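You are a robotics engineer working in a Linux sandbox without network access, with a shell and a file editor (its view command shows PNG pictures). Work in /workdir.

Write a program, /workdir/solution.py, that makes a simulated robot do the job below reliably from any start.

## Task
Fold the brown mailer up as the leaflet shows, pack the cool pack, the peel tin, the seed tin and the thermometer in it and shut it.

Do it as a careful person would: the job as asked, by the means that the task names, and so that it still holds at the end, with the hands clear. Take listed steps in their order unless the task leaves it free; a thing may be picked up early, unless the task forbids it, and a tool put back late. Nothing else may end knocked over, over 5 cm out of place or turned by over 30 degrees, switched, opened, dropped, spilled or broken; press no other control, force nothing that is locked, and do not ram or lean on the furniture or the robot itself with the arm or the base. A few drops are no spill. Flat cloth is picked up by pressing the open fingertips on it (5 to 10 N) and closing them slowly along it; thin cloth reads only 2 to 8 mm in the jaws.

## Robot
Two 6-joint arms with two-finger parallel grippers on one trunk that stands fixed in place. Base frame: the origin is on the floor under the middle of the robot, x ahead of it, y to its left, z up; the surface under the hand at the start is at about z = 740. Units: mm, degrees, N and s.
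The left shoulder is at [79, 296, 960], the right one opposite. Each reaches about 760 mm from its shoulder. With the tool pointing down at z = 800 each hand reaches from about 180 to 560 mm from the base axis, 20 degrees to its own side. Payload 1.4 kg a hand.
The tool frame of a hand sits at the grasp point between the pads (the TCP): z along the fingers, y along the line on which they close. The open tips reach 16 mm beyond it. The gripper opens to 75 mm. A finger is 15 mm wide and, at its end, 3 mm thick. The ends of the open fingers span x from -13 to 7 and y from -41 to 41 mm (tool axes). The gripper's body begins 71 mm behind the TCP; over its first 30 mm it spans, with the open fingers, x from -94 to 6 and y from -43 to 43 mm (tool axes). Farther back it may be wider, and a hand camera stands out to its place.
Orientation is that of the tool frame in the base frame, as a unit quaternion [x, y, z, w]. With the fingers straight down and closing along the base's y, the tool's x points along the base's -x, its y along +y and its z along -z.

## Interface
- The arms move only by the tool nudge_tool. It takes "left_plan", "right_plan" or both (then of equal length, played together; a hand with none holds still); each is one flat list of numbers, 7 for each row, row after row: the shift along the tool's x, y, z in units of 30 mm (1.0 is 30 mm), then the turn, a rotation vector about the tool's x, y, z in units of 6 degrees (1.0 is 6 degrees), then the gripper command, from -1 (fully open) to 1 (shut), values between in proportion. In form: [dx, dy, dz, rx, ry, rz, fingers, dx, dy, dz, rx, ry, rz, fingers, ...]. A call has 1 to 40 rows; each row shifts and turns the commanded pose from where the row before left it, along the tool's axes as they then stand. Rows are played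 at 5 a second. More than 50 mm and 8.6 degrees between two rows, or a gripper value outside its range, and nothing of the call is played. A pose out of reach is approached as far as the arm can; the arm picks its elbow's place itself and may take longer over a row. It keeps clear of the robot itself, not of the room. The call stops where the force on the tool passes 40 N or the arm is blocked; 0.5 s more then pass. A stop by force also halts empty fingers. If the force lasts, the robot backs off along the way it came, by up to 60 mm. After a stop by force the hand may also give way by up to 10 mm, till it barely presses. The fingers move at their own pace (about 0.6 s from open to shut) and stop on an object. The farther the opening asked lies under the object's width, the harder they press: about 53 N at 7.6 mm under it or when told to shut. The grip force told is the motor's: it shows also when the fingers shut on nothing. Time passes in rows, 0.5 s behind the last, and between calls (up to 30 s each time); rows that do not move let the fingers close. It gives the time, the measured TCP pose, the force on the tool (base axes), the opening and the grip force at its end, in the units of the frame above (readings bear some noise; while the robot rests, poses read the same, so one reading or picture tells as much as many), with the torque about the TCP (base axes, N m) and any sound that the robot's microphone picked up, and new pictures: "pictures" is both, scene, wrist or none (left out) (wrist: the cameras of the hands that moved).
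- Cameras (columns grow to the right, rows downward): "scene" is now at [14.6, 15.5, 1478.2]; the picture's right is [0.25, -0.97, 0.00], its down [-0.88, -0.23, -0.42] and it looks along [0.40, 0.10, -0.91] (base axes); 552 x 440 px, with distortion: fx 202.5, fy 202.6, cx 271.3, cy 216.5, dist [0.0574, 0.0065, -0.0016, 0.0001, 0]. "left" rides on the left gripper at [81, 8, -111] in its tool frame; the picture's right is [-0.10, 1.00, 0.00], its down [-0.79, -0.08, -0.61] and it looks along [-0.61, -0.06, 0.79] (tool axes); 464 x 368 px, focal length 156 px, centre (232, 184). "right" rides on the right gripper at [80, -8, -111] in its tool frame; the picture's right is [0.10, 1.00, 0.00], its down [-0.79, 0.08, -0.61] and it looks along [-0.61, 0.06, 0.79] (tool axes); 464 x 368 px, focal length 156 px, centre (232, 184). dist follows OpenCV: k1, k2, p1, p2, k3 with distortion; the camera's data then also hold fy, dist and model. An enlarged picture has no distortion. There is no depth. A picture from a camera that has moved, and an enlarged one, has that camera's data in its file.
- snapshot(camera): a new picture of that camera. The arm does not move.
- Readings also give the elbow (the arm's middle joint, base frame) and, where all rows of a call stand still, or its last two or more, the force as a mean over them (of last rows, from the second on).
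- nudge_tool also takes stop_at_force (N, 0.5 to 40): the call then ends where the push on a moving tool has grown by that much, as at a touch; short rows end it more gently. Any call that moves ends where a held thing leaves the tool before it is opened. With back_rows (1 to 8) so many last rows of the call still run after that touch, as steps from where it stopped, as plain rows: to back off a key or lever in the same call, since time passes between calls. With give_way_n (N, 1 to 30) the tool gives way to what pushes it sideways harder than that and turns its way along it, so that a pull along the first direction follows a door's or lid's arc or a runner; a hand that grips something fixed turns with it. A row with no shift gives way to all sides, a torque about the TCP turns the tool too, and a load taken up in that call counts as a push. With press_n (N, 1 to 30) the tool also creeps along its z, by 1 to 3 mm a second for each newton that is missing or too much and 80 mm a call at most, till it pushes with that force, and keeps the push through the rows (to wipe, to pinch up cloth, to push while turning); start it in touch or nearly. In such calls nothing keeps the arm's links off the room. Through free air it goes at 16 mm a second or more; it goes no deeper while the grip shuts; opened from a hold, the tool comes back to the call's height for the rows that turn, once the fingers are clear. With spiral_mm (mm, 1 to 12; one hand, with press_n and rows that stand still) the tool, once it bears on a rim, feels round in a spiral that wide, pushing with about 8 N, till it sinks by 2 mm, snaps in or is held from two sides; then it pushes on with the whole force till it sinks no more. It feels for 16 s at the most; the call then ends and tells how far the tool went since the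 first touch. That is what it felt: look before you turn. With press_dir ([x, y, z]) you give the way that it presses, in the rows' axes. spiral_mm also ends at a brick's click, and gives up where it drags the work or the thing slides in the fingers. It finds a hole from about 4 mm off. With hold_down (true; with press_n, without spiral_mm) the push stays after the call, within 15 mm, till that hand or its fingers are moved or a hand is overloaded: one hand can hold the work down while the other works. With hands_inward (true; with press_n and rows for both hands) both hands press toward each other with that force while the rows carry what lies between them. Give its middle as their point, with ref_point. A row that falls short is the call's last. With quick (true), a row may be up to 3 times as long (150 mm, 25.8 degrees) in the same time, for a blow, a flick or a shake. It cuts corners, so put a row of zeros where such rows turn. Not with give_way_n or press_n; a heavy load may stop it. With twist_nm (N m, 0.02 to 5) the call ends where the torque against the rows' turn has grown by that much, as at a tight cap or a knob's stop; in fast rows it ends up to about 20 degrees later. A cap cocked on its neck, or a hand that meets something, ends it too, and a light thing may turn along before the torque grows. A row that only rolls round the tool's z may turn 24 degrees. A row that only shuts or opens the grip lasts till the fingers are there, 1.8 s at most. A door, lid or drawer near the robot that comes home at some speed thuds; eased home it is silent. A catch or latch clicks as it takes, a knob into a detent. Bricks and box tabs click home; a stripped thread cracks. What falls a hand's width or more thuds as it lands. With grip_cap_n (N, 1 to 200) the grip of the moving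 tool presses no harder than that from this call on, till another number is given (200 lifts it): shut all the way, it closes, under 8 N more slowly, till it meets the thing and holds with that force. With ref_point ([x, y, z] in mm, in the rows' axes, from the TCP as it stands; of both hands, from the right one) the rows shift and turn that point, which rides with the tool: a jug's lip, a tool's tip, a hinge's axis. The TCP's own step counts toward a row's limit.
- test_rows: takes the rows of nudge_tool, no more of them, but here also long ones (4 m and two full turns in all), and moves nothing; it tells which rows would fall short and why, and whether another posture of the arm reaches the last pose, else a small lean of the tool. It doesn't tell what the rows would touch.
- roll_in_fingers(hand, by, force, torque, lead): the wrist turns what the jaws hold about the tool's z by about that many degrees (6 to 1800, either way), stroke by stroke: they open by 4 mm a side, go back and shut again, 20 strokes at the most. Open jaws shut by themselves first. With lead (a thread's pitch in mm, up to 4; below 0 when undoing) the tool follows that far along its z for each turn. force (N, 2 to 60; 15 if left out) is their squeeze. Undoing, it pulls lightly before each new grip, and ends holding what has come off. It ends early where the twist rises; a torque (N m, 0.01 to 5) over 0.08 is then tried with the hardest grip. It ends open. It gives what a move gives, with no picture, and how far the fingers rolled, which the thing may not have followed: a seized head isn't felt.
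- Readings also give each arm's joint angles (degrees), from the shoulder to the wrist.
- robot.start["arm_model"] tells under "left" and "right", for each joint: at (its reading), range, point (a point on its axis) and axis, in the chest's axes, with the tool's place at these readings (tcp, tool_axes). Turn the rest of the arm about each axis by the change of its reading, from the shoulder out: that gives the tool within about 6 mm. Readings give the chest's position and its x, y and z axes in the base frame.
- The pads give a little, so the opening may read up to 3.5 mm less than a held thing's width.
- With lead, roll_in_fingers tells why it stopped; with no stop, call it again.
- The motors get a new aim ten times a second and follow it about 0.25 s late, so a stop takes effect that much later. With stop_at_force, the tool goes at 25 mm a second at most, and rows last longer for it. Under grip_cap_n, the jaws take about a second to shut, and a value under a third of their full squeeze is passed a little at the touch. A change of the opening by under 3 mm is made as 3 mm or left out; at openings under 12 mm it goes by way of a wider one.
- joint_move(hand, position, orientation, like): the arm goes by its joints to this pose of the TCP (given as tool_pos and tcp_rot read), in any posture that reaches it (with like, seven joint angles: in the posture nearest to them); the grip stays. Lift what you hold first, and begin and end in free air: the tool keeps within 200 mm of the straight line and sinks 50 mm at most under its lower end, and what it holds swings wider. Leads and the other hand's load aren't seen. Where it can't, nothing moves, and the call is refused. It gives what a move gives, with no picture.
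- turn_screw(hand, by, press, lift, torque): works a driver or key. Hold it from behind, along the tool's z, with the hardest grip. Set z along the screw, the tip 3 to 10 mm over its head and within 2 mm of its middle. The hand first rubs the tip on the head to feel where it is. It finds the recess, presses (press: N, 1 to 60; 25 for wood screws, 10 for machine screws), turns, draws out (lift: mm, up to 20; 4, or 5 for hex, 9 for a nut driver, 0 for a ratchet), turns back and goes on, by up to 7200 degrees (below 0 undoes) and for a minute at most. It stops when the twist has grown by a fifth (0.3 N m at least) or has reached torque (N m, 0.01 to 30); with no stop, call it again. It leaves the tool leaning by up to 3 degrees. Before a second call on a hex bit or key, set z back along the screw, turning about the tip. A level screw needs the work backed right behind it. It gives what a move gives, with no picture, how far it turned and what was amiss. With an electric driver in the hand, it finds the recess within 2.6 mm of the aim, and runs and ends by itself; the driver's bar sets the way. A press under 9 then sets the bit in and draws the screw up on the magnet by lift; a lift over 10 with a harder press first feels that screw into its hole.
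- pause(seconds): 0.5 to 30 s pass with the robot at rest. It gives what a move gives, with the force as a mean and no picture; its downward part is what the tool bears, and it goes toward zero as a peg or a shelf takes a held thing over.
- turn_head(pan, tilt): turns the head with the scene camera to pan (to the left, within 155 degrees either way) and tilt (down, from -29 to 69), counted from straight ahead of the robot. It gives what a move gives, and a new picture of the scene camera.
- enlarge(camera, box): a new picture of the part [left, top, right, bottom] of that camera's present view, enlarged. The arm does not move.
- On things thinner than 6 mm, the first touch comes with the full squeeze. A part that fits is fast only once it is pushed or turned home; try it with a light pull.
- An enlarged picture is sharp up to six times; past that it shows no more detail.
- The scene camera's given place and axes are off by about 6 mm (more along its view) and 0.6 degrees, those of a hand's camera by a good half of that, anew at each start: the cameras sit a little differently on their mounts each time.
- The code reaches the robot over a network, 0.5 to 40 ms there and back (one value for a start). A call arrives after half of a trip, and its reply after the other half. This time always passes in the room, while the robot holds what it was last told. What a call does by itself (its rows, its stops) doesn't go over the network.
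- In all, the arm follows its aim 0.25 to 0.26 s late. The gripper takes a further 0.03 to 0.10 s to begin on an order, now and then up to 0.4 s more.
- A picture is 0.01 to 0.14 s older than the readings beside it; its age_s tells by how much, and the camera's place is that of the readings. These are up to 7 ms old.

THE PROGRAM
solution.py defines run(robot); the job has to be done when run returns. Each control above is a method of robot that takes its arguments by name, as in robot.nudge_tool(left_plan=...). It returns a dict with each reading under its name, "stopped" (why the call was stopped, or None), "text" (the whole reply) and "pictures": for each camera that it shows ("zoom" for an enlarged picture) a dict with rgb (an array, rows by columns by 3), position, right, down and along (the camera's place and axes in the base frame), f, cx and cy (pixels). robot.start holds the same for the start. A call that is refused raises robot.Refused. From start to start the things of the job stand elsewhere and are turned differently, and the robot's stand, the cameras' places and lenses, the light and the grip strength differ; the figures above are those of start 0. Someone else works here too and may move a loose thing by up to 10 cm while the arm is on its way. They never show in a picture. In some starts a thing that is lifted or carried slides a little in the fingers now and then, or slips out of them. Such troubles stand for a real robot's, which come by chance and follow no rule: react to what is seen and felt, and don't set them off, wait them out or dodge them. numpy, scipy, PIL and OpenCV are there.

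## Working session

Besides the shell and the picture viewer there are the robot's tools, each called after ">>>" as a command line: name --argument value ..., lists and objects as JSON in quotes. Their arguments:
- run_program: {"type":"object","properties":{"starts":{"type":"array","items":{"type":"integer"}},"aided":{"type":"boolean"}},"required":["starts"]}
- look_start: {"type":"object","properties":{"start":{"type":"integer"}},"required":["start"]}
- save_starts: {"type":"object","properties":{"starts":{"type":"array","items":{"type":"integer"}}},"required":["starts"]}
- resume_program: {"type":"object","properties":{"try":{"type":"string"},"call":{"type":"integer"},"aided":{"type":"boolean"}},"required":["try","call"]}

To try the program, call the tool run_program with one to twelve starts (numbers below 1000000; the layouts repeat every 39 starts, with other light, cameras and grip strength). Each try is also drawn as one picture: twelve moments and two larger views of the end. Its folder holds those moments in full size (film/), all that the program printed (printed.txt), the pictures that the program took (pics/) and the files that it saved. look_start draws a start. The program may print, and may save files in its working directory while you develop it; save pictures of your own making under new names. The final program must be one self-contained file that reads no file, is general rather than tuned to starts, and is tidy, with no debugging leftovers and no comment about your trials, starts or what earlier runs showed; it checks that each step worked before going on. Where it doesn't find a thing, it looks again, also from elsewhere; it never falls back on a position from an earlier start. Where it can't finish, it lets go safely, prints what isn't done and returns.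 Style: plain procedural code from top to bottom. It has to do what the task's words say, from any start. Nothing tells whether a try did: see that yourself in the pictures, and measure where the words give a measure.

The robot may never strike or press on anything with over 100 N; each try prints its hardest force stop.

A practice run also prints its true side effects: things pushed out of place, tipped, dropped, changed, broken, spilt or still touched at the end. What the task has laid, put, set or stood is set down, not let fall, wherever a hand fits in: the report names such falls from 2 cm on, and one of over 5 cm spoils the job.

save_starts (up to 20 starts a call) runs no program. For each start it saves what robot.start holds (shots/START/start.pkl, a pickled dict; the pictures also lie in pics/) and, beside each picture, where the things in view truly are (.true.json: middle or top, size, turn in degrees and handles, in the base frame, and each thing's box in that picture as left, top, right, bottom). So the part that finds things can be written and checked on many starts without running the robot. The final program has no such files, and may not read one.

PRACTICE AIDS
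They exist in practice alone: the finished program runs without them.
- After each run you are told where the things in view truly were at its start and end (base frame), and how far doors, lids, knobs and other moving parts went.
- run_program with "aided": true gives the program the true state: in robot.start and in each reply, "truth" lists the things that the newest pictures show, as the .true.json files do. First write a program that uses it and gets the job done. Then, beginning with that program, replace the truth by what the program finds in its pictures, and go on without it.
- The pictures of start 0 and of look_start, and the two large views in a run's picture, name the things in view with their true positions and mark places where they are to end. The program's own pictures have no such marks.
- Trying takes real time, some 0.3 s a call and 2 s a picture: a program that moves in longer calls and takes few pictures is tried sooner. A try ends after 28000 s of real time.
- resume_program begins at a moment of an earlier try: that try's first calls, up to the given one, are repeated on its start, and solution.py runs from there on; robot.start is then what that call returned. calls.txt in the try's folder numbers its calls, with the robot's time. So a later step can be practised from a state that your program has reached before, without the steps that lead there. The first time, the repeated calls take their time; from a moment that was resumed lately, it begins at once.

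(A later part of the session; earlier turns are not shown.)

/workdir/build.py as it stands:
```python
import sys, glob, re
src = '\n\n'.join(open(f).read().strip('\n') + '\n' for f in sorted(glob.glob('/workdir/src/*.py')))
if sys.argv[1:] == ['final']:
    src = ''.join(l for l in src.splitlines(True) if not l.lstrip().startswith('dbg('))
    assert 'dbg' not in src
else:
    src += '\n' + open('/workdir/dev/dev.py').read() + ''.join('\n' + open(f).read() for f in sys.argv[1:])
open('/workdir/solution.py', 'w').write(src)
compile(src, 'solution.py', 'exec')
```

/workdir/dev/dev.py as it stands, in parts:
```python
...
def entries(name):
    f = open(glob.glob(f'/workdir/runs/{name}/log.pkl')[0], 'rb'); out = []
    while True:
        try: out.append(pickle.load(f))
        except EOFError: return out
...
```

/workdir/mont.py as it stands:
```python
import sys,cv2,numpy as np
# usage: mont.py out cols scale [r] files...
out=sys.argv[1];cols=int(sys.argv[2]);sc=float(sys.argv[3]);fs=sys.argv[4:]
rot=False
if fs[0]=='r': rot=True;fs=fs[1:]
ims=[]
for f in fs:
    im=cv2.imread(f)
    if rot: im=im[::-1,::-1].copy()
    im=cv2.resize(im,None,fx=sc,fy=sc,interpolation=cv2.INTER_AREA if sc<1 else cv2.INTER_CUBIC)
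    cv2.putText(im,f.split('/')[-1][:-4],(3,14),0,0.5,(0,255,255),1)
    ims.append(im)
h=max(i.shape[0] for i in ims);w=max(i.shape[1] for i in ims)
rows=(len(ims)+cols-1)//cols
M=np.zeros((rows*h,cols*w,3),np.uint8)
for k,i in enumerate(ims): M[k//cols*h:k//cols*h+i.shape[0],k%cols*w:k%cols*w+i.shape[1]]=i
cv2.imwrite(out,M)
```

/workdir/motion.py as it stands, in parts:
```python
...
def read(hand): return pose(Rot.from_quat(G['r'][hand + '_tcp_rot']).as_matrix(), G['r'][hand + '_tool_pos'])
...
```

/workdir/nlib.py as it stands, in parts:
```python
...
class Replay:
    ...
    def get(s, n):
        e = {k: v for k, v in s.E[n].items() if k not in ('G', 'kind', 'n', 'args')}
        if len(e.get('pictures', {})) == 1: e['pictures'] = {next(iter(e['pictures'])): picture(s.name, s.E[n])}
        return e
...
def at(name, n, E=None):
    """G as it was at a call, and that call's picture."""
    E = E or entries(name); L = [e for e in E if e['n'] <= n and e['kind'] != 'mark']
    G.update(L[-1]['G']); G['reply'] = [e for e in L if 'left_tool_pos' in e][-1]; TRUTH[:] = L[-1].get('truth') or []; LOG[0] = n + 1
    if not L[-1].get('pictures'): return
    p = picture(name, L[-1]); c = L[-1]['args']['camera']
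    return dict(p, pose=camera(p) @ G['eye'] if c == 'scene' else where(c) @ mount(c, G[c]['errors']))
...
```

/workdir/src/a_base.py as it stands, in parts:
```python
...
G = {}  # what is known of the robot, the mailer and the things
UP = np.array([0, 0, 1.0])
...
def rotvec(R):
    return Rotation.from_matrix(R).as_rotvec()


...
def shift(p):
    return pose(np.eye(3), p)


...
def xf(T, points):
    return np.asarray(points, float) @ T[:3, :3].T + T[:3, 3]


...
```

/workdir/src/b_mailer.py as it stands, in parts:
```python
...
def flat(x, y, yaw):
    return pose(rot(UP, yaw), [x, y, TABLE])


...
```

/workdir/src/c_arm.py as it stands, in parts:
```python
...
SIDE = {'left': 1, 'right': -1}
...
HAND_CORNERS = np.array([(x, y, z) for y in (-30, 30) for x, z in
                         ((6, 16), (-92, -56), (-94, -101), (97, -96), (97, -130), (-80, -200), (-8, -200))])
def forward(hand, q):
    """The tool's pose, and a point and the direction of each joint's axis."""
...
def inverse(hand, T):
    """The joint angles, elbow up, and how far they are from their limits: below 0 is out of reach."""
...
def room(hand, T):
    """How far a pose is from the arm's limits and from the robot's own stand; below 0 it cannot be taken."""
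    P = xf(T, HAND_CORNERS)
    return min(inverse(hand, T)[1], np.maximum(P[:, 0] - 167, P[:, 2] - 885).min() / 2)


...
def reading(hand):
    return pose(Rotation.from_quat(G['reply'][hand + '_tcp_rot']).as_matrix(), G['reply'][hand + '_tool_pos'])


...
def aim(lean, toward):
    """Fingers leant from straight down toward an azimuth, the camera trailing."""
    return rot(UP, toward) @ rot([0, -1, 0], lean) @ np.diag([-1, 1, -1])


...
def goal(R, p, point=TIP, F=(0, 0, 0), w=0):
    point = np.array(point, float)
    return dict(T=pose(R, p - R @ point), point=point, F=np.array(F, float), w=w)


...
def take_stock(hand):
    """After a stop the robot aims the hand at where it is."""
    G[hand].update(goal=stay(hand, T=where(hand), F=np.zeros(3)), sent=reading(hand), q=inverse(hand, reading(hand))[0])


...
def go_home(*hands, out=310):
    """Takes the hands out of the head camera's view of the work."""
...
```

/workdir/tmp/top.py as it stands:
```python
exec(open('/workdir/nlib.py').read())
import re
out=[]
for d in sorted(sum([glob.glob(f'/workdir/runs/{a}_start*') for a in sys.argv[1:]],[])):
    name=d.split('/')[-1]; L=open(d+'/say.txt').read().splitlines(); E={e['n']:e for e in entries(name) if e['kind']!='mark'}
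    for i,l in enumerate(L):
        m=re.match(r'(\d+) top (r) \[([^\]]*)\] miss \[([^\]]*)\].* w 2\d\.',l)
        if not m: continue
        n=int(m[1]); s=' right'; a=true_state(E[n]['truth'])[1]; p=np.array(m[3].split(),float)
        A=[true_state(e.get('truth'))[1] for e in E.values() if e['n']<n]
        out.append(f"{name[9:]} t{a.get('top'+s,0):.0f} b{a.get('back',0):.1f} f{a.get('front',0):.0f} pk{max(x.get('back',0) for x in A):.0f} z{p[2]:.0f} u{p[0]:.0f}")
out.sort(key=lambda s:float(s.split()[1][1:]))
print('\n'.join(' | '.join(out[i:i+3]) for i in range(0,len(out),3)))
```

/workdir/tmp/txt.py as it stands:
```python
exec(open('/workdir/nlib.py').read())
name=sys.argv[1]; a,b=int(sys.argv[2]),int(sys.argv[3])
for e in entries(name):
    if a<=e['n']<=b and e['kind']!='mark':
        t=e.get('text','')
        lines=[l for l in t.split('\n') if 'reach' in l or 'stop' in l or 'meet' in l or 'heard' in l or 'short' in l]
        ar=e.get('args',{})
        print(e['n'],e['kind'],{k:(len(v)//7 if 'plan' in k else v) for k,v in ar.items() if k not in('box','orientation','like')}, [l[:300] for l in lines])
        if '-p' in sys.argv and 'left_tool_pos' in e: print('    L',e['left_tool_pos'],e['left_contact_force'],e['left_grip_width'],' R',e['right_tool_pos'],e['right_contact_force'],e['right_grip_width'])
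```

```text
truly, at the end (base frame, mm): brown mailer middle [404.0, 4.0, 741.0], turned -87.0 degrees; brown mailer left wall top middle [399.0, 94.0, 799.0], turned to 92.9 degrees (shut 90.0, open 0.0); brown mailer right wall top middle [409.0, -86.0, 799.0], turned to 91.9 degrees (shut 90.0, open 0.0); brown mailer left front ear middle [367.0, 93.0, 770.0], turned to 89.5 degrees (shut 90.0, open 0.0); brown mailer right front ear middle [377.0, -87.0, 770.0], turned to 89.5 degrees (shut 90.0, open 0.0); brown mailer left outer wall middle [399.0, 98.0, 771.0], turned to 89.5 degrees (shut 90.0, open 0.0); brown mailer right outer wall middle [409.0, -89.0, 771.0], turned to 89.5 degrees (shut 90.0, open 0.0); brown mailer left inner wall middle [399.0, 91.0, 771.0], turned to 86.4 degrees (shut 90.0, open 0.0); brown mailer left lid wing middle [400.0, 84.0, 776.0], turned to 95.3 degrees (shut 90.0, open 0.0); brown mailer right inner wall middle [409.0, -82.0, 771.0], turned to 87.4 degrees (shut 90.0, open 0.0); brown mailer right lid wing middle [409.0, -75.0, 776.0], turned to 95.7 degrees (shut 90.0, open 0.0); brown mailer front wall middle [347.0, 1.0, 770.0], turned to 89.1 degrees (shut 90.0, open 0.0); brown mailer tuck flap middle [350.0, 1.0, 769.0], turned to 88.4 degrees (shut 90.0, open 0.0); brown mailer lid middle [404.0, 4.0, 797.0], turned to 91.1 degrees (shut 90.0, open 0.0); brown mailer back wall middle [460.0, 8.0, 771.0], turned to 91.3 degrees (shut 90.0, open 0.0)
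truly, parts that move: brown mailer left wall top turns from 90 (shut) to 0 (open) degrees: 0 at the start, -0.2 to 98.9 on the way, 92.9 at the end; brown mailer right front ear turns from 90 (shut) to 0 (open) degrees: -0 at the start, -29.5 to 147.3 on the way, 89.5 at the end; brown mailer left outer wall turns from 90 (shut) to 0 (open) degrees: -0 at the start, -0.2 to 90.5 on the way, 89.5 at the end; brown mailer left inner wall turns from 90 (shut) to 0 (open) degrees: 0 at the start, -0.1 to 107.7 on the way, 86.4 at the end; brown mailer left front ear turns from 90 (shut) to 0 (open) degrees: -0 at the start, -29.5 to 150.3 on the way, 89.5 at the end; brown mailer front wall turns from 90 (shut) to 0 (open) degrees: 0 at the start, -0.1 to 147.3 on the way, 89.1 at the end; brown mailer left back ear turns from 90 (shut) to 0 (open) degrees: 0 at the start, -28.2 to 143.6 on the way, 89.5 at the end; brown mailer right outer wall turns from 90 (shut) to 0 (open) degrees: -0 at the start, -0.1 to 90.8 on the way, 89.5 at the end
100 AGAIN sliding the blank into place
296 STOPPED stopped in row 7 (right hand): the held thing left the tool; the commanded pose 
505 STOPPED stopped in row 2 (right hand): the held thing left the tool; the commanded pose 
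The mailer is folded, packed and shut.

start 96: the program ran to its end; ended at 985 s after 562 calls; force stops 1, the hardest at 40 N; side effects: none; picture: runs/118_start96/film.png
truly, at the start (base frame, mm): brown mailer middle [321.0, 62.0, 741.0], turned -103.0 degrees; cool pack middle [561.0, 279.0, 749.0], turned -116.0 degrees; brown mailer inside top [325.0, 61.0, 743.0], turned -103.0 degrees; peel tin middle [525.0, 392.0, 749.0], turned 106.0 degrees; seed tin middle [528.0, -186.0, 749.0], turned -19.0 degrees; thermometer middle [569.0, -335.0, 748.0], turned -129.0 degrees; brown mailer left inner wall middle [362.0, 243.0, 741.0], turned to 0.0 degrees (shut 90.0, open 0.0); brown mailer right inner wall middle [279.0, -120.0, 741.0], turned to 0.0 degrees (shut 90.0, open 0.0); brown mailer left wall top middle [355.0, 212.0, 741.0], turned to 0.0 degrees (shut 90.0, open 0.0); brown mailer right wall top middle [286.0, -89.0, 741.0], turned to 0.0 degrees (shut 90.0, open 0.0); brown mailer left front ear middle [264.0, 192.0, 741.0], turned to -0.0 degrees (shut 90.0, open 0.0); brown mailer left outer wall middle [348.0, 181.0, 741.0], turned to -0.0 degrees (shut 90.0, open 0.0); brown mailer right outer wall middle [293.0, -58.0, 741.0], turned to -0.0 degrees (shut 90.0, open 0.0); brown mailer right back ear middle [377.0, -69.0, 741.0], turned to 0.0 degrees (shut 90.0, open 0.0)
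truly, at the end (base frame, mm): brown mailer middle [414.0, -7.0, 741.0], turned -89.0 degrees; brown mailer right wall top middle [415.0, -98.0, 800.0], turned to 89.9 degrees (shut 90.0, open 0.0); brown mailer right front ear middle [383.0, -98.0, 770.0], turned to 89.5 degrees (shut 90.0, open 0.0); brown mailer left wall top middle [413.0, 83.0, 799.0], turned to 92.8 degrees (shut 90.0, open 0.0); brown mailer right outer wall middle [415.0, -101.0, 771.0], turned to 89.5 degrees (shut 90.0, open 0.0); brown mailer left front ear middle [381.0, 82.0, 770.0], turned to 89.5 degrees (shut 90.0, open 0.0); brown mailer right inner wall middle [415.0, -94.0, 771.0], turned to 89.4 degrees (shut 90.0, open 0.0); brown mailer left outer wall middle [413.0, 86.0, 771.0], turned to 89.5 degrees (shut 90.0, open 0.0); brown mailer right lid wing middle [415.0, -87.0, 776.0], turned to 96.1 degrees (shut 90.0, open 0.0); brown mailer left inner wall middle [413.0, 79.0, 771.0], turned to 86.5 degrees (shut 90.0, open 0.0); brown mailer left lid wing middle [413.0, 73.0, 776.0], turned to 94.6 degrees (shut 90.0, open 0.0); brown mailer front wall middle [357.0, -8.0, 770.0], turned to 89.1 degrees (shut 90.0, open 0.0); brown mailer tuck flap middle [360.0, -8.0, 769.0], turned to 88.5 degrees (shut 90.0, open 0.0); brown mailer lid middle [414.0, -7.0, 797.0], turned to 91.1 degrees (shut 90.0, open 0.0); brown mailer back wall middle [470.0, -7.0, 771.0], turned to 91.3 degrees (shut 90.0, open 0.0)
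truly, parts that move: brown mailer left inner wall turns from 90 (shut) to 0 (open) degrees: 0 at the start, -0.1 to 110.1 on the way, 86.5 at the end; brown mailer right inner wall turns from 90 (shut) to 0 (open) degrees: 0 at the start, -0.1 to 110.7 on the way, 89.4 at the end; brown mailer left wall top turns from 90 (shut) to 0 (open) degrees: 0 at the start, -0.4 to 99.3 on the way, 92.8 at the end; brown mailer right wall top turns from 90 (shut) to 0 (open) degrees: 0 at the start, -0.2 to 92.1 on the way, 89.9 at the end; brown mailer left front ear turns from 90 (shut) to 0 (open) degrees: -0 at the start, -22.8 to 151.3 on the way, 89.5 at the end; brown mailer left outer wall turns from 90 (shut) to 0 (open) degrees: -0 at the start, -0.2 to 90.5 on the way, 89.5 at the end; brown mailer right outer wall turns from 90 (shut) to 0 (open) degrees: -0 at the start, -0.2 to 90.6 on the way, 89.5 at the end; brown mailer right back ear turns from 90 (shut) to 0 (open) degrees: 0 at the start, -27.5 to 144.3 on the way, 89.5 at the end
71 FAILED moving the cool pack aside the thing is no longer there
85 AGAIN moving the cool pack aside
133 AGAIN sliding the blank into place
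141 AGAIN sliding the blank into place
247 STOPPED stopped in row 18 (right hand): the force on the tool passed its limit at 40 N (
339 STOPPED stopped in row 8 (right hand): the held thing left the tool; the commanded pose 
383 STOPPED stopped in row 7 (left hand): the held thing left the tool; the commanded pose i
The mailer is folded, packed and shut.

start 98: the program ran to its end; ended at 92 s after 75 calls; force stops 0; side effects: none; picture: runs/118_start98/film.png
truly, at the start (base frame, mm): brown mailer middle [356.0, 3.0, 741.0], turned 16.0 degrees; cool pack middle [250.0, 310.0, 749.0], turned 170.0 degrees; brown mailer inside top [355.0, 6.0, 743.0], turned 16.0 degrees; peel tin middle [576.0, 310.0, 749.0], turned 18.0 degrees; seed tin middle [506.0, -219.0, 749.0], turned 147.0 degrees; thermometer middle [245.0, -253.0, 748.0], turned 177.0 degrees; brown mailer front wall middle [379.0, -80.0, 741.0], turned to 0.0 degrees (shut 90.0, open 0.0); brown mailer left front ear middle [268.0, -109.0, 741.0], turned to -0.0 degrees (shut 90.0, open 0.0); brown mailer left outer wall middle [238.0, -30.0, 741.0], turned to -0.0 degrees (shut 90.0, open 0.0); brown mailer left wall top middle [207.0, -39.0, 741.0], turned to -0.0 degrees (shut 90.0, open 0.0); brown mailer lid middle [311.0, 166.0, 741.0], turned to -0.0 degrees (shut 90.0, open 0.0); brown mailer left inner wall middle [177.0, -48.0, 741.0], turned to 0.0 degrees (shut 90.0, open 0.0); brown mailer tuck flap middle [289.0, 243.0, 741.0], turned to -0.0 degrees (shut 90.0, open 0.0); brown mailer left lid wing middle [211.0, 139.0, 741.0], turned to 0.0 degrees (shut 90.0, open 0.0); brown mailer back wall middle [333.0, 85.0, 741.0], turned to -0.0 degrees (shut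 90.0, open 0.0); brown mailer left back ear middle [223.0, 53.0, 741.0], turned to 0.0 degrees (shut 90.0, open 0.0)
truly, at the end (base frame, mm): brown mailer middle [356.0, 3.0, 741.0], turned 16.0 degrees; cool pack middle [250.0, 310.0, 749.0], turned 170.0 degrees; brown mailer inside top [355.0, 6.0, 743.0], turned 16.0 degrees; peel tin middle [429.0, 401.0, 749.0], turned 33.0 degrees; seed tin middle [506.0, -219.0, 749.0], turned 147.0 degrees; thermometer middle [245.0, -253.0, 748.0], turned 177.0 degrees; brown mailer tuck flap middle [289.0, 243.0, 741.0], turned to -0.0 degrees (shut 90.0, open 0.0); brown mailer lid middle [311.0, 166.0, 741.0], turned to -0.0 degrees (shut 90.0, open 0.0); brown mailer right lid wing middle [410.0, 194.0, 741.0], turned to 0.0 degrees (shut 90.0, open 0.0); brown mailer left lid wing middle [211.0, 139.0, 741.0], turned to 0.0 degrees (shut 90.0, open 0.0); brown mailer left front ear middle [268.0, -109.0, 741.0], turned to -0.0 degrees (shut 90.0, open 0.0); brown mailer back wall middle [333.0, 85.0, 741.0], turned to -0.0 degrees (shut 90.0, open 0.0); brown mailer right back ear middle [444.0, 115.0, 741.0], turned to 0.0 degrees (shut 90.0, open 0.0); brown mailer front wall middle [379.0, -80.0, 741.0], turned to 0.0 degrees (shut 90.0, open 0.0); brown mailer left back ear middle [223.0, 53.0, 741.0], turned to 0.0 degrees (shut 90.0, open 0.0); brown mailer left wall top middle [207.0, -39.0, 741.0], turned to -0.0 degrees (shut 90.0, open 0.0)
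truly, parts that move: brown mailer front wall turns from 90 (shut) to 0 (open) degrees: 0 at the start, 0 to 0 on the way, 0 at the end; brown mailer left front ear turns from 90 (shut) to 0 (open) degrees: -0 at the start, -0 to -0 on the way, -0 at the end; brown mailer left outer wall turns from 90 (shut) to 0 (open) degrees: -0 at the start, -0 to -0 on the way, -0 at the end; brown mailer left wall top turns from 90 (shut) to 0 (open) degrees: -0 at the start, -0 to -0 on the way, -0 at the end; brown mailer lid turns from 90 (shut) to 0 (open) degrees: -0 at the start, -0 to -0 on the way, -0 at the end; brown mailer left inner wall turns from 90 (shut) to 0 (open) degrees: 0 at the start, 0 to 0 on the way, 0 at the end; brown mailer tuck flap turns from 90 (shut) to 0 (open) degrees: -0 at the start, -0 to -0 on the way, -0 at the end; brown mailer left lid wing turns from 90 (shut) to 0 (open) degrees: 0 at the start, 0 to 0 on the way, 0 at the end
Gave up at the cool pack is out of reach. Not done: laying it out, the front and back walls, the right ears, the left ears, the right side wall, the left side wall, packing, shutting the mailer
```

```bash
cd /workdir; python3 tmp/txt.py 118_start78 367 370 -p | cut -c1-420; grep -a " grip " runs/118_start78/say.txt | tail -8; echo ==88; sed -n 1,40p runs/118_start88/say.txt | cut -c1-160; python3 tmp/txt.py 118_start88 40 56 -p | cut -c1-300; echo ==98; cat runs/118_start98/say.txt | cut -c1-160 | uniq -c | tail -22
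```

```text
367 enlarge {'camera': 'scene'} []
368 nudge_tool {'left_plan': 20} ["left hand out of reach, approached as far as the arm can: row 10 (row 10: the arm would meet the robot's body; short by 4.0 mm and 4.0 degrees)", 'stops so far: 1, the hardest at 40 N']
    L [241.5, 331.8, 871.9] [3.0, -0.9, 1.7] 73.6  R [295.2, -306.5, 910.4] [-1.1, 0.2, -0.2] 0.0
369 nudge_tool {'left_plan': 11} ["left hand out of reach, approached as far as the arm can: row 1 (row 1: the arm would meet the robot's body; short by 6.0 mm and 8.0 degrees)", 'stops so far: 1, the hardest at 40 N']
    L [241.7, 332.2, 871.8] [4.3, -0.2, 1.4] 73.6  R [295.2, -306.5, 910.3] [-1.3, 0.8, -0.1] 0.0
370 nudge_tool {'left_plan': 1, 'grip_cap_n': 200} ['stops so far: 1, the hardest at 40 N']
    L [243.3, 333.5, 872.1] [1.2, 0.8, 1.5] 73.6  R [295.2, -306.5, 910.3] [-0.4, 0.6, 0.3] 0.0
367 grip peel tin ('left', 90, 0, 25, 74)
376 grip peel tin ('left', 90, 0, 25, 74)
385 grip peel tin ('left', 90, 0, 25, 74)
394 grip peel tin ('left', 90, 0, 25, 74)
403 grip peel tin ('left', 90, 0, 25, 74)
412 grip peel tin ('left', 90, 0, 25, 74)
421 grip peel tin ('left', 90, 0, 25, 74)
430 grip peel tin ('left', 90, 0, 25, 74)
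==88
6 look [457. 129. -84.] err [ 1.  -3.   0.7] tilt 0 
6 MARK finding out where the hands are t=6
18 TILTED right 2
20 TILTED right 6
31 look [457. 129. -84.] err [ 1.  -3.   0.7] tilt 0 
32 calibrated 8 4 cost 47 eye [-1.7  7.2 -0.2] [-0.  -0.2  0.1] [-0.9 -0.7  0.9  1.2 -0.7  0.6] [-0.2 -0.1  0.3  0.6 -0.9 -1.4]
36 look [449. 134. -84.] err [-7.5  2.   0.6] tilt 0 
41 cool pack [609. 454.  41.   0.] true [624.0, 457.0, 749.0] 40.0 0
42 peel tin score 0.45
47 peel tin score 0.45
52 peel tin score 0.47
53 STOPPED stopped in row 16 (right hand): the force on the tool passed its limit at 45 N (
40 enlarge {'camera': 'scene'} []
41 enlarge {'camera': 'scene'} []
42 enlarge {'camera': 'scene'} []
43 nudge_tool {'left_plan': 1, 'right_plan': 1} []
    L [299.7, 485.9, 910.6] [-3.0, -2.2, -0.8] 74.9  R [297.9, -484.2, 910.5] [-3.6, 2.0, -1.4] 74.9
44 joint_move {'hand': 'left', 'position': [301.85301779438873, 488.4064402317872, 910.9679415804992]} []
    L [299.7, 486.0, 910.6] [-3.3, -1.0, -1.3] 74.9  R [298.0, -484.2, 910.6] [-4.0, 2.1, -0.1] 74.9
45 joint_move {'hand': 'right', 'position': [299.62284021245614, -486.437426623427, 910.8478758576003]} []
    L [299.8, 486.0, 910.7] [-3.4, -1.4, -0.7] 74.9  R [298.1, -484.4, 910.4] [-3.0, 1.7, -0.2] 74.9
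46 enlarge {'camera': 'scene'} []
47 enlarge {'camera': 'scene'} []
48 nudge_tool {'left_plan': 11, 'right_plan': 11} []
    L [301.5, 314.6, 912.3] [3.1, 0.5, 0.5] 74.9  R [299.9, -315.9, 910.4] [3.6, -0.2, -0.1] 74.9
49 joint_move {'hand': 'left', 'position': [300.04364348617435, 312.3630662088917, 911.7247555679412]} []
    L [301.4, 314.0, 912.2] [2.5, 1.9, 0.8] 74.9  R [300.1, -315.8, 910.4] [3.9, -0.2, 0.1] 74.9
50 joint_move {'hand': 'right', 'position': [297.12813561839175, -312.9070323839004, 911.0517247445734]} []
    L [301.4, 313.9, 912.1] [2.5, 1.5, 0.9] 74.9  R [299.4, -314.5, 910.8] [4.0, -2.0, 1.3] 74.9
51 enlarge {'camera': 'scene'} []
52 enlarge {'camera': 'scene'} []
53 nudge_tool {'left_plan': 16, 'right_plan': 16} ['stops so far: 1, the hardest at 45 N', 'stopped in row 16 (right hand): the force on the tool passed its limit at 45 N (the readings are from after the stop); the commanded pose is now the measured one']
    L [309.5, 544.8, 911.1] [3.9, 3.1, 1.4] 74.9  R [317.7, -506.5, 917.3] [2.2, 1.0, 2.2] 74.9
54 nudge_tool {'left_plan': 1, 'grip_cap_n': 200} ['stops so far: 1, the hardest at 45 N']
    L [309.1, 544.7, 910.7] [-0.6, -1.5, -1.3] 74.9  R [317.0, -506.6, 916.7] [3.4, -1.1, 1.9] 71.8
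55 nudge_tool {'right_plan': 1, 'grip_cap_n': 200} ['stops so far: 1, the hardest at 45 N']
    L [309.0, 544.6, 910.8] [-0.5, 0.0, 0.2] 74.9  R [317.8, -506.3, 917.2] [-3.6, 9.2, -2.7] 74.5
56 nudge_tool {'left_plan': 4} ['stops so far: 1, the hardest at 45 N']
    L [302.2, 523.4, 984.9] [-0.9, 1.0, -3.9] 74.9  R [317.7, -506.3, 917.2] [-3.8, 8.3, -1.0] 74.5
==98
      1 6 MARK finding out where the hands are t=5
      1 31 look [358.   4.  16.] err [2.  0.5 0. ] tilt 0 
      1 32 calibrated 8 4 cost 54 eye [ -5.  -13.1   0.6] [-1.2  0.1 -0.7] [-1.1  0.   0.2  2.  -0.4  1.4] [ 1.  -0.6  0.2 -3.4  0.8  1.2]
      1 36 look [353.   5.  17.] err [-3.1  2.2  0.5] tilt 0 
      1 41 cool pack [243. 311.  -9.   0.] true [250.0, 310.0, 749.0] 170.0 0
      1 42 peel tin [566. 315.   0.   0.] true [576.0, 310.0, 749.0] 18.0 0
      1 43 seed tin [ 506. -214.    0.    0.] true [506.0, -219.0, 749.0] 147.0 0
      1 44 thermometer [ 247. -253.   -3.    0.] true [245.0, -253.0, 748.0] 177.0 0
      1 44 MARK moving the peel tin aside t=51
      1 45 peel tin [565. 315.   0.   0.] true [576.0, 310.0, 749.0] 18.0 0
      1 45 grip peel tin ('left', 345, 0, 30, 74)
      1 47 near [-1.   2.9  0. ] 1.61
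      1 49 near [-0.6  0.6  0. ] 1.34
      1 51 holds l [293.  238.   12.3] miss [ 1.2 -1.7 -0.2] F [-2.4  0.8  1.7] w 44.2 ff 27.1
      1 54 in hand [ 4.9 -0.1] 0.97 44.2
      1 55 down l [171.8 366.2  11.3] miss [-1.6  0.6  0.3] F [-0.3 -0.3  3.4] w 44.2 ff 26.9
      1 61 look [353.   5.  17.] err [-3.1  1.8  0.5] tilt 0 
      1 62 peel tin score -0.11
      1 67 peel tin [418. 404.   0.   0.] true [429.0, 401.0, 749.0] 33.0 0
      1 67 MARK moving the cool pack aside t=79
      1 68 cool pack [242. 311.  -9.   0.] true [250.0, 310.0, 749.0] 170.0 0
     18 68 grip cool pack None
```

View /workdir/runs/118_start88/L046_zoom.png

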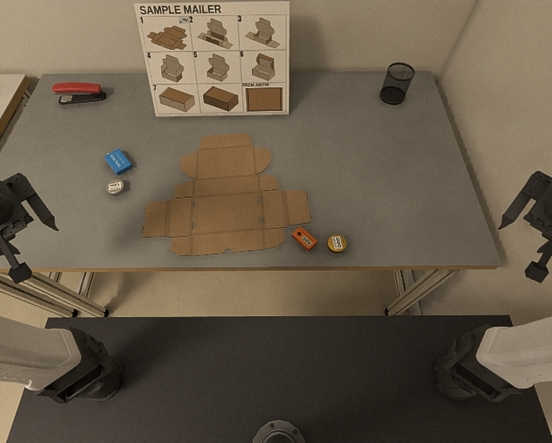

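```bash
cd /workdir; ls runs/118_start88 | head -50; python3 mont.py tmp/m.png 2 1 runs/118_start88/L040_zoom.png runs/118_start88/L042_zoom.png runs/118_start88/L047_zoom.png runs/118_start88/L052_zoom.png
```

```text
L000_left.png
L000_right.png
L000_scene.png
L004_scene.png
L005_zoom.png
L006_zoom.png
L008_left.png
L010_left.png
L011_zoom.png
L013_left.png
L014_zoom.png
L016_left.png
L020_right.png
L022_right.png
L023_zoom.png
L025_right.png
L026_zoom.png
L028_right.png
L031_zoom.png
L032_zoom.png
L036_zoom.png
L040_zoom.png
L041_zoom.png
L042_zoom.png
L046_zoom.png
L047_zoom.png
L051_zoom.png
L052_zoom.png
calls.txt
film
film.png
log.pkl
pics
printed.txt
say.txt
solution.py
```

View /workdir/tmp/m.png

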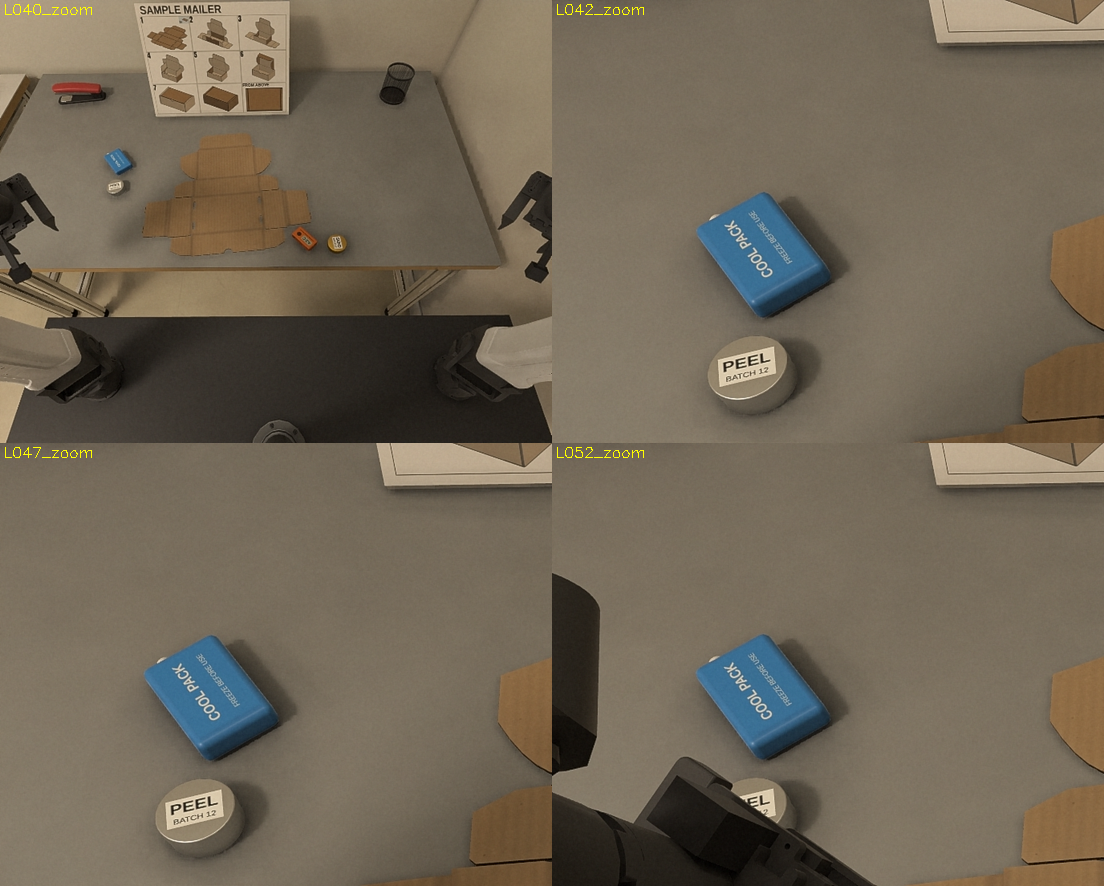

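```bash
cd /workdir; cat > tmp/a.py <<'E'
exec(open('/workdir/nlib.py').read())
at('118_start78',368)
T=reading('left'); print(T.round(2)); print(inverse('left',T), room('left',T)); print(xf(T,HAND_CORNERS).round())
print(G['reply']['left_joint angles'])
print(forward('left',inverse('left',T)[0])[1].round())
import re
for d in sorted(glob.glob('runs/1[01]*_start*')):
    try: E=entries(d[5:])
    except Exception: continue
    for e in E:
        if e['kind']!='mark' and "robot's body" in e.get('text',''):
            m=re.search(r'(left|right) hand out of reach[^\n]*',e['text'])
            if not m: continue
            h=m[1]; G['reply']=e; T=reading(h)
            print(d[5:],e['n'],h,T[:3,3].round(),'room %.1f'%room(h,T),inverse(h,T)[0].round(),m[0][60:170])
E
python3 tmp/a.py
```

```text
[[ -0.9  -0.3   0.2 241.5]
 [ -0.3   0.9   0.1 331.8]
 [ -0.2   0.   -1.  871.9]
 [  0.    0.    0.    1. ]]
(array([-10.2, -14.5, 141.5,  43.2,  92.4,  10.2]), np.float64(33.53673614306135)) 30.485474602493596
[[ 249.  303.  855.]
 [ 328.  331.  943.]
 [ 322.  329.  988.]
 [ 147.  263.  949.]
 [ 142.  261.  982.]
 [ 294.  317. 1083.]
 [ 227.  292. 1070.]
 [ 228.  359.  855.]
 [ 307.  388.  944.]
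 [ 301.  385.  988.]
 [ 126.  319.  950.]
 [ 121.  317.  983.]
 [ 272.  373. 1083.]
 [ 206.  348. 1070.]]
[-10.1, -14.5, 0.0, 141.5, 43.2, 92.5, 10.2]
[[  60.  300.  919.]
 [  80.  304.  960.]
 [  15.  292. 1216.]
 [ 243.  333. 1116.]
 [ 294.  342. 1050.]
 [ 255.  335. 1043.]]
109_start52 273 right [ 293. -123.  786.] room -1.0 [  6.  33. 154. -43.  36.  36.] ow 6 (row 6: the arm would meet the robot's body; short by 8.0 mm and 0.0 degrees)
117_start78 368 left [243. 333. 871.] room 31.1 [-10. -15. 142.  43.  93.  10.] w 10 (row 10: the arm would meet the robot's body; short by 3.0 mm and 4.0 degrees)
117_start78 376 left [213. 364. 836.] room 4.2 [-15. -18. 153.  39. 112.  70.] w 19 (row 19: the arm would meet the robot's body; short by 5.0 mm and 5.0 degrees)
117_start78 384 left [213. 363. 836.] room 3.5 [-14. -18. 153.  39. 112.  69.] w 19 (row 19: the arm would meet the robot's body; short by 6.0 mm and 5.0 degrees)
117_start78 392 left [243. 333. 871.] room 31.0 [-10. -15. 142.  43.  93.  11.] w 10 (row 10: the arm would meet the robot's body; short by 3.0 mm and 3.0 degrees)
117_start78 400 left [243. 332. 872.] room 31.2 [-10. -15. 142.  43.  93.  10.] w 10 (row 10: the arm would meet the robot's body; short by 4.0 mm and 4.0 degrees)
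117_start78 408 left [242. 333. 872.] room 31.1 [-10. -15. 142.  43.  93.  10.] w 10 (row 10: the arm would meet the robot's body; short by 4.0 mm and 4.0 degrees)
117_start78 418 left [213. 368. 835.] room 7.3 [-15. -18. 154.  38. 113.  73.] w 1 (row 1: the arm would meet the robot's body; short by 14.0 mm and 1.0 degrees)
117_start78 426 left [243. 334. 872.] room 31.1 [-10. -15. 142.  42.  93.  10.] w 10 (row 10: the arm would meet the robot's body; short by 3.0 mm and 4.0 degrees)
118_start78 368 left [242. 332. 872.] room 30.5 [-10. -15. 141.  43.  92.  10.] w 10 (row 10: the arm would meet the robot's body; short by 4.0 mm and 4.0 degrees)
118_start78 369 left [242. 332. 872.] room 30.5 [-10. -15. 142.  43.  93.  10.] w 1 (row 1: the arm would meet the robot's body; short by 6.0 mm and 8.0 degrees)
118_start78 377 left [243. 333. 872.] room 31.1 [-10. -15. 142.  42.  93.  10.] w 10 (row 10: the arm would meet the robot's body; short by 3.0 mm and 4.0 degrees)
118_start78 378 left [243. 333. 872.] room 30.9 [-10. -15. 142.  42.  93.  11.] w 1 (row 1: the arm would meet the robot's body; short by 6.0 mm and 8.0 degrees)
118_start78 386 left [242. 333. 872.] room 30.9 [-10. -15. 142.  43.  93.  10.] w 10 (row 10: the arm would meet the robot's body; short by 3.0 mm and 3.0 degrees)
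118_start78 387 left [243. 333. 871.] room 30.8 [-10. -15. 142.  42.  93.  11.] w 1 (row 1: the arm would meet the robot's body; short by 6.0 mm and 8.0 degrees)
118_start78 395 left [243. 333. 872.] room 31.0 [-10. -15. 142.  42.  93.  10.] w 10 (row 10: the arm would meet the robot's body; short by 4.0 mm and 4.0 degrees)
118_start78 396 left [244. 332. 872.] room 31.0 [-10. -15. 142.  42.  93.  11.] w 1 (row 1: the arm would meet the robot's body; short by 6.0 mm and 8.0 degrees)
118_start78 404 left [242. 332. 872.] room 31.1 [-10. -15. 141.  43.  92.  10.] w 10 (row 10: the arm would meet the robot's body; short by 4.0 mm and 4.0 degrees)
118_start78 405 left [243. 333. 872.] room 31.2 [-10. -15. 142.  43.  93.  11.] w 1 (row 1: the arm would meet the robot's body; short by 6.0 mm and 8.0 degrees)
118_start78 413 left [242. 332. 872.] room 31.1 [-10. -15. 142.  43.  92.   9.] w 10 (row 10: the arm would meet the robot's body; short by 4.0 mm and 5.0 degrees)
118_start78 414 left [242. 332. 872.] room 30.9 [-10. -15. 142.  43.  93.  11.] w 1 (row 1: the arm would meet the robot's body; short by 6.0 mm and 8.0 degrees)
118_start78 422 left [242. 332. 872.] room 30.5 [-10. -15. 142.  43.  93.  11.] w 10 (row 10: the arm would meet the robot's body; short by 3.0 mm and 3.0 degrees)
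118_start78 423 left [214. 363. 835.] room 4.8 [-14. -17. 153.  39. 112.  70.] w 10 (row 10: the arm would meet the robot's body; short by 7.0 mm and 7.0 degrees)
118_start78 431 left [242. 332. 872.] room 31.1 [-10. -15. 142.  43.  93.  10.] w 10 (row 10: the arm would meet the robot's body; short by 4.0 mm and 4.0 degrees)
118_start78 432 left [242. 333. 872.] room 30.8 [-10. -15. 142.  43.  93.  11.] w 1 (row 1: the arm would meet the robot's body; short by 6.0 mm and 8.0 degrees)
```

```bash
cd /workdir; cat > tmp/x.py <<'E'
def run(robot):
    G.update(robot=robot, reply=robot.start, eye=np.eye(4), B=flat(400, 0, 0), folds={}, things={}, packed=set(), laid=None, grips=[], rounds=[], ends=[], dips={})
    for hand in SIDE:
        G[hand] = dict(goal=goal(np.eye(3), UP, w=75), errors=np.zeros(21), trailing=np.zeros(6))
        take_stock(hand)
    go_home()
    rng = np.random.default_rng(0); out = []
    while len(out) < 330:
        hand = 'left' if len(out) % 3 else 'right'; s = SIDE[hand]
        toward, lean = rng.uniform(-130, 130), rng.uniform(-30, 50)
        y, z = s * rng.uniform(180, 460), rng.choice([752, 790, 830, 890])
        A = goal(aim(lean, toward), [370, y, z])['T']
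        if room(hand, A) < 8: continue
        way = [shift([-d, 0, 0]) @ A for d in range(0, 200, 6)]
        T0 = G[hand]['sent']; q0, q1 = inverse(hand, T0)[0], inverse(hand, A)[0]
        lead = [T0] + [forward(hand, q0 + t * (q1 - q0))[0] for t in np.linspace(0, 1, 6)[1:]]
        poses = lead + way[1:]
        rows = [[*D[:3, 3] / 30, *np.degrees(rotvec(D[:3, :3])) / 6, -1] for D in (inv(a) @ b for a, b in zip(poses, poses[1:]))]
        try: text = robot.test_rows(**{hand + '_plan': np.ravel(rows).tolist()})['text']
        except robot.Refused as why: text = 'refused ' + str(why)
        out.append((hand, poses, text))
    pickle.dump(out, open('probe.pkl', 'wb'))
    for o in out[:4]: print(o[2][:500])
E
python3 build.py tmp/x.py
```

```text
(no output)
```

>>> run_program --starts '[78]' --aided true

```text
start 78: the program ran to its end; ended at 12 s after 333 calls; force stops 0; side effects: none; picture: runs/119_start78/film.png
truly, at the start (base frame, mm): brown mailer middle [357.0, 28.0, 741.0], turned 11.0 degrees; cool pack middle [332.0, 493.0, 749.0], turned -48.0 degrees; brown mailer inside top [356.0, 32.0, 743.0], turned 11.0 degrees; peel tin middle [207.0, 375.0, 749.0], turned 32.0 degrees; seed tin middle [401.0, -173.0, 749.0], turned 23.0 degrees; thermometer middle [270.0, -282.0, 748.0], turned 95.0 degrees; brown mailer tuck flap middle [307.0, 273.0, 741.0], turned to -0.0 degrees (shut 90.0, open 0.0); brown mailer lid middle [323.0, 194.0, 741.0], turned to -0.0 degrees (shut 90.0, open 0.0); brown mailer left lid wing middle [221.0, 175.0, 741.0], turned to 0.0 degrees (shut 90.0, open 0.0); brown mailer right lid wing middle [424.0, 216.0, 741.0], turned to 0.0 degrees (shut 90.0, open 0.0); brown mailer back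 wall middle [340.0, 112.0, 741.0], turned to -0.0 degrees (shut 90.0, open 0.0); brown mailer left back ear middle [227.0, 88.0, 741.0], turned to 0.0 degrees (shut 90.0, open 0.0); brown mailer right back ear middle [452.0, 133.0, 741.0], turned to 0.0 degrees (shut 90.0, open 0.0); brown mailer left outer wall middle [236.0, 4.0, 741.0], turned to -0.0 degrees (shut 90.0, open 0.0); brown mailer right outer wall middle [477.0, 52.0, 741.0], turned to -0.0 degrees (shut 90.0, open 0.0); brown mailer left wall top middle [205.0, -3.0, 741.0], turned to -0.0 degrees (shut 90.0, open 0.0)
truly, at the end (base frame, mm): brown mailer middle [357.0, 28.0, 741.0], turned 11.0 degrees; cool pack middle [332.0, 493.0, 749.0], turned -48.0 degrees; brown mailer inside top [356.0, 32.0, 743.0], turned 11.0 degrees; peel tin middle [207.0, 375.0, 749.0], turned 32.0 degrees; seed tin middle [401.0, -173.0, 749.0], turned 23.0 degrees; thermometer middle [270.0, -282.0, 748.0], turned 95.0 degrees; brown mailer tuck flap middle [307.0, 273.0, 741.0], turned to -0.0 degrees (shut 90.0, open 0.0); brown mailer lid middle [323.0, 194.0, 741.0], turned to -0.0 degrees (shut 90.0, open 0.0); brown mailer left lid wing middle [221.0, 175.0, 741.0], turned to 0.0 degrees (shut 90.0, open 0.0); brown mailer right lid wing middle [424.0, 216.0, 741.0], turned to 0.0 degrees (shut 90.0, open 0.0); brown mailer back wall middle [340.0, 112.0, 741.0], turned to -0.0 degrees (shut 90.0, open 0.0); brown mailer left back ear middle [227.0, 88.0, 741.0], turned to 0.0 degrees (shut 90.0, open 0.0); brown mailer left front ear middle [261.0, -77.0, 741.0], turned to -0.0 degrees (shut 90.0, open 0.0); brown mailer right back ear middle [452.0, 133.0, 741.0], turned to 0.0 degrees (shut 90.0,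 open 0.0); brown mailer front wall middle [373.0, -55.0, 741.0], turned to 0.0 degrees (shut 90.0, open 0.0); brown mailer left outer wall middle [236.0, 4.0, 741.0], turned to -0.0 degrees (shut 90.0, open 0.0)
truly, parts that move: brown mailer tuck flap turns from 90 (shut) to 0 (open) degrees: -0 at the start, -0 to -0 on the way, -0 at the end; brown mailer lid turns from 90 (shut) to 0 (open) degrees: -0 at the start, -0 to -0 on the way, -0 at the end; brown mailer left lid wing turns from 90 (shut) to 0 (open) degrees: 0 at the start, 0 to 0 on the way, 0 at the end; brown mailer right lid wing turns from 90 (shut) to 0 (open) degrees: 0 at the start, 0 to 0 on the way, 0 at the end; brown mailer back wall turns from 90 (shut) to 0 (open) degrees: -0 at the start, -0 to -0 on the way, -0 at the end; brown mailer left back ear turns from 90 (shut) to 0 (open) degrees: 0 at the start, 0 to 0 on the way, 0 at the end; brown mailer right back ear turns from 90 (shut) to 0 (open) degrees: 0 at the start, 0 to 0 on the way, 0 at the end; brown mailer left outer wall turns from 90 (shut) to 0 (open) degrees: -0 at the start, -0 to -0 on the way, -0 at the end
right hand would fall short: row 35, 36, 37, 38 (row 35: the arm would meet the robot's body; short by 7.0 mm and 0.0 degrees; no clear posture reaches the last pose from here)
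left hand would fall short: row 29, 30, 31, 32, 33, 34, 35, 36, 37, 38 (row 29: the arm would meet the robot's body; short by 8.0 mm and 0.0 degrees; no clear posture reaches the last pose from here)
every row is in reach
right hand would fall short: row 32, 33, 34, 35, 36, 37, 38 (row 32: the arm would meet the robot's body; short by 4.0 mm and 0.0 degrees; no clear posture reaches the last pose from here)
```

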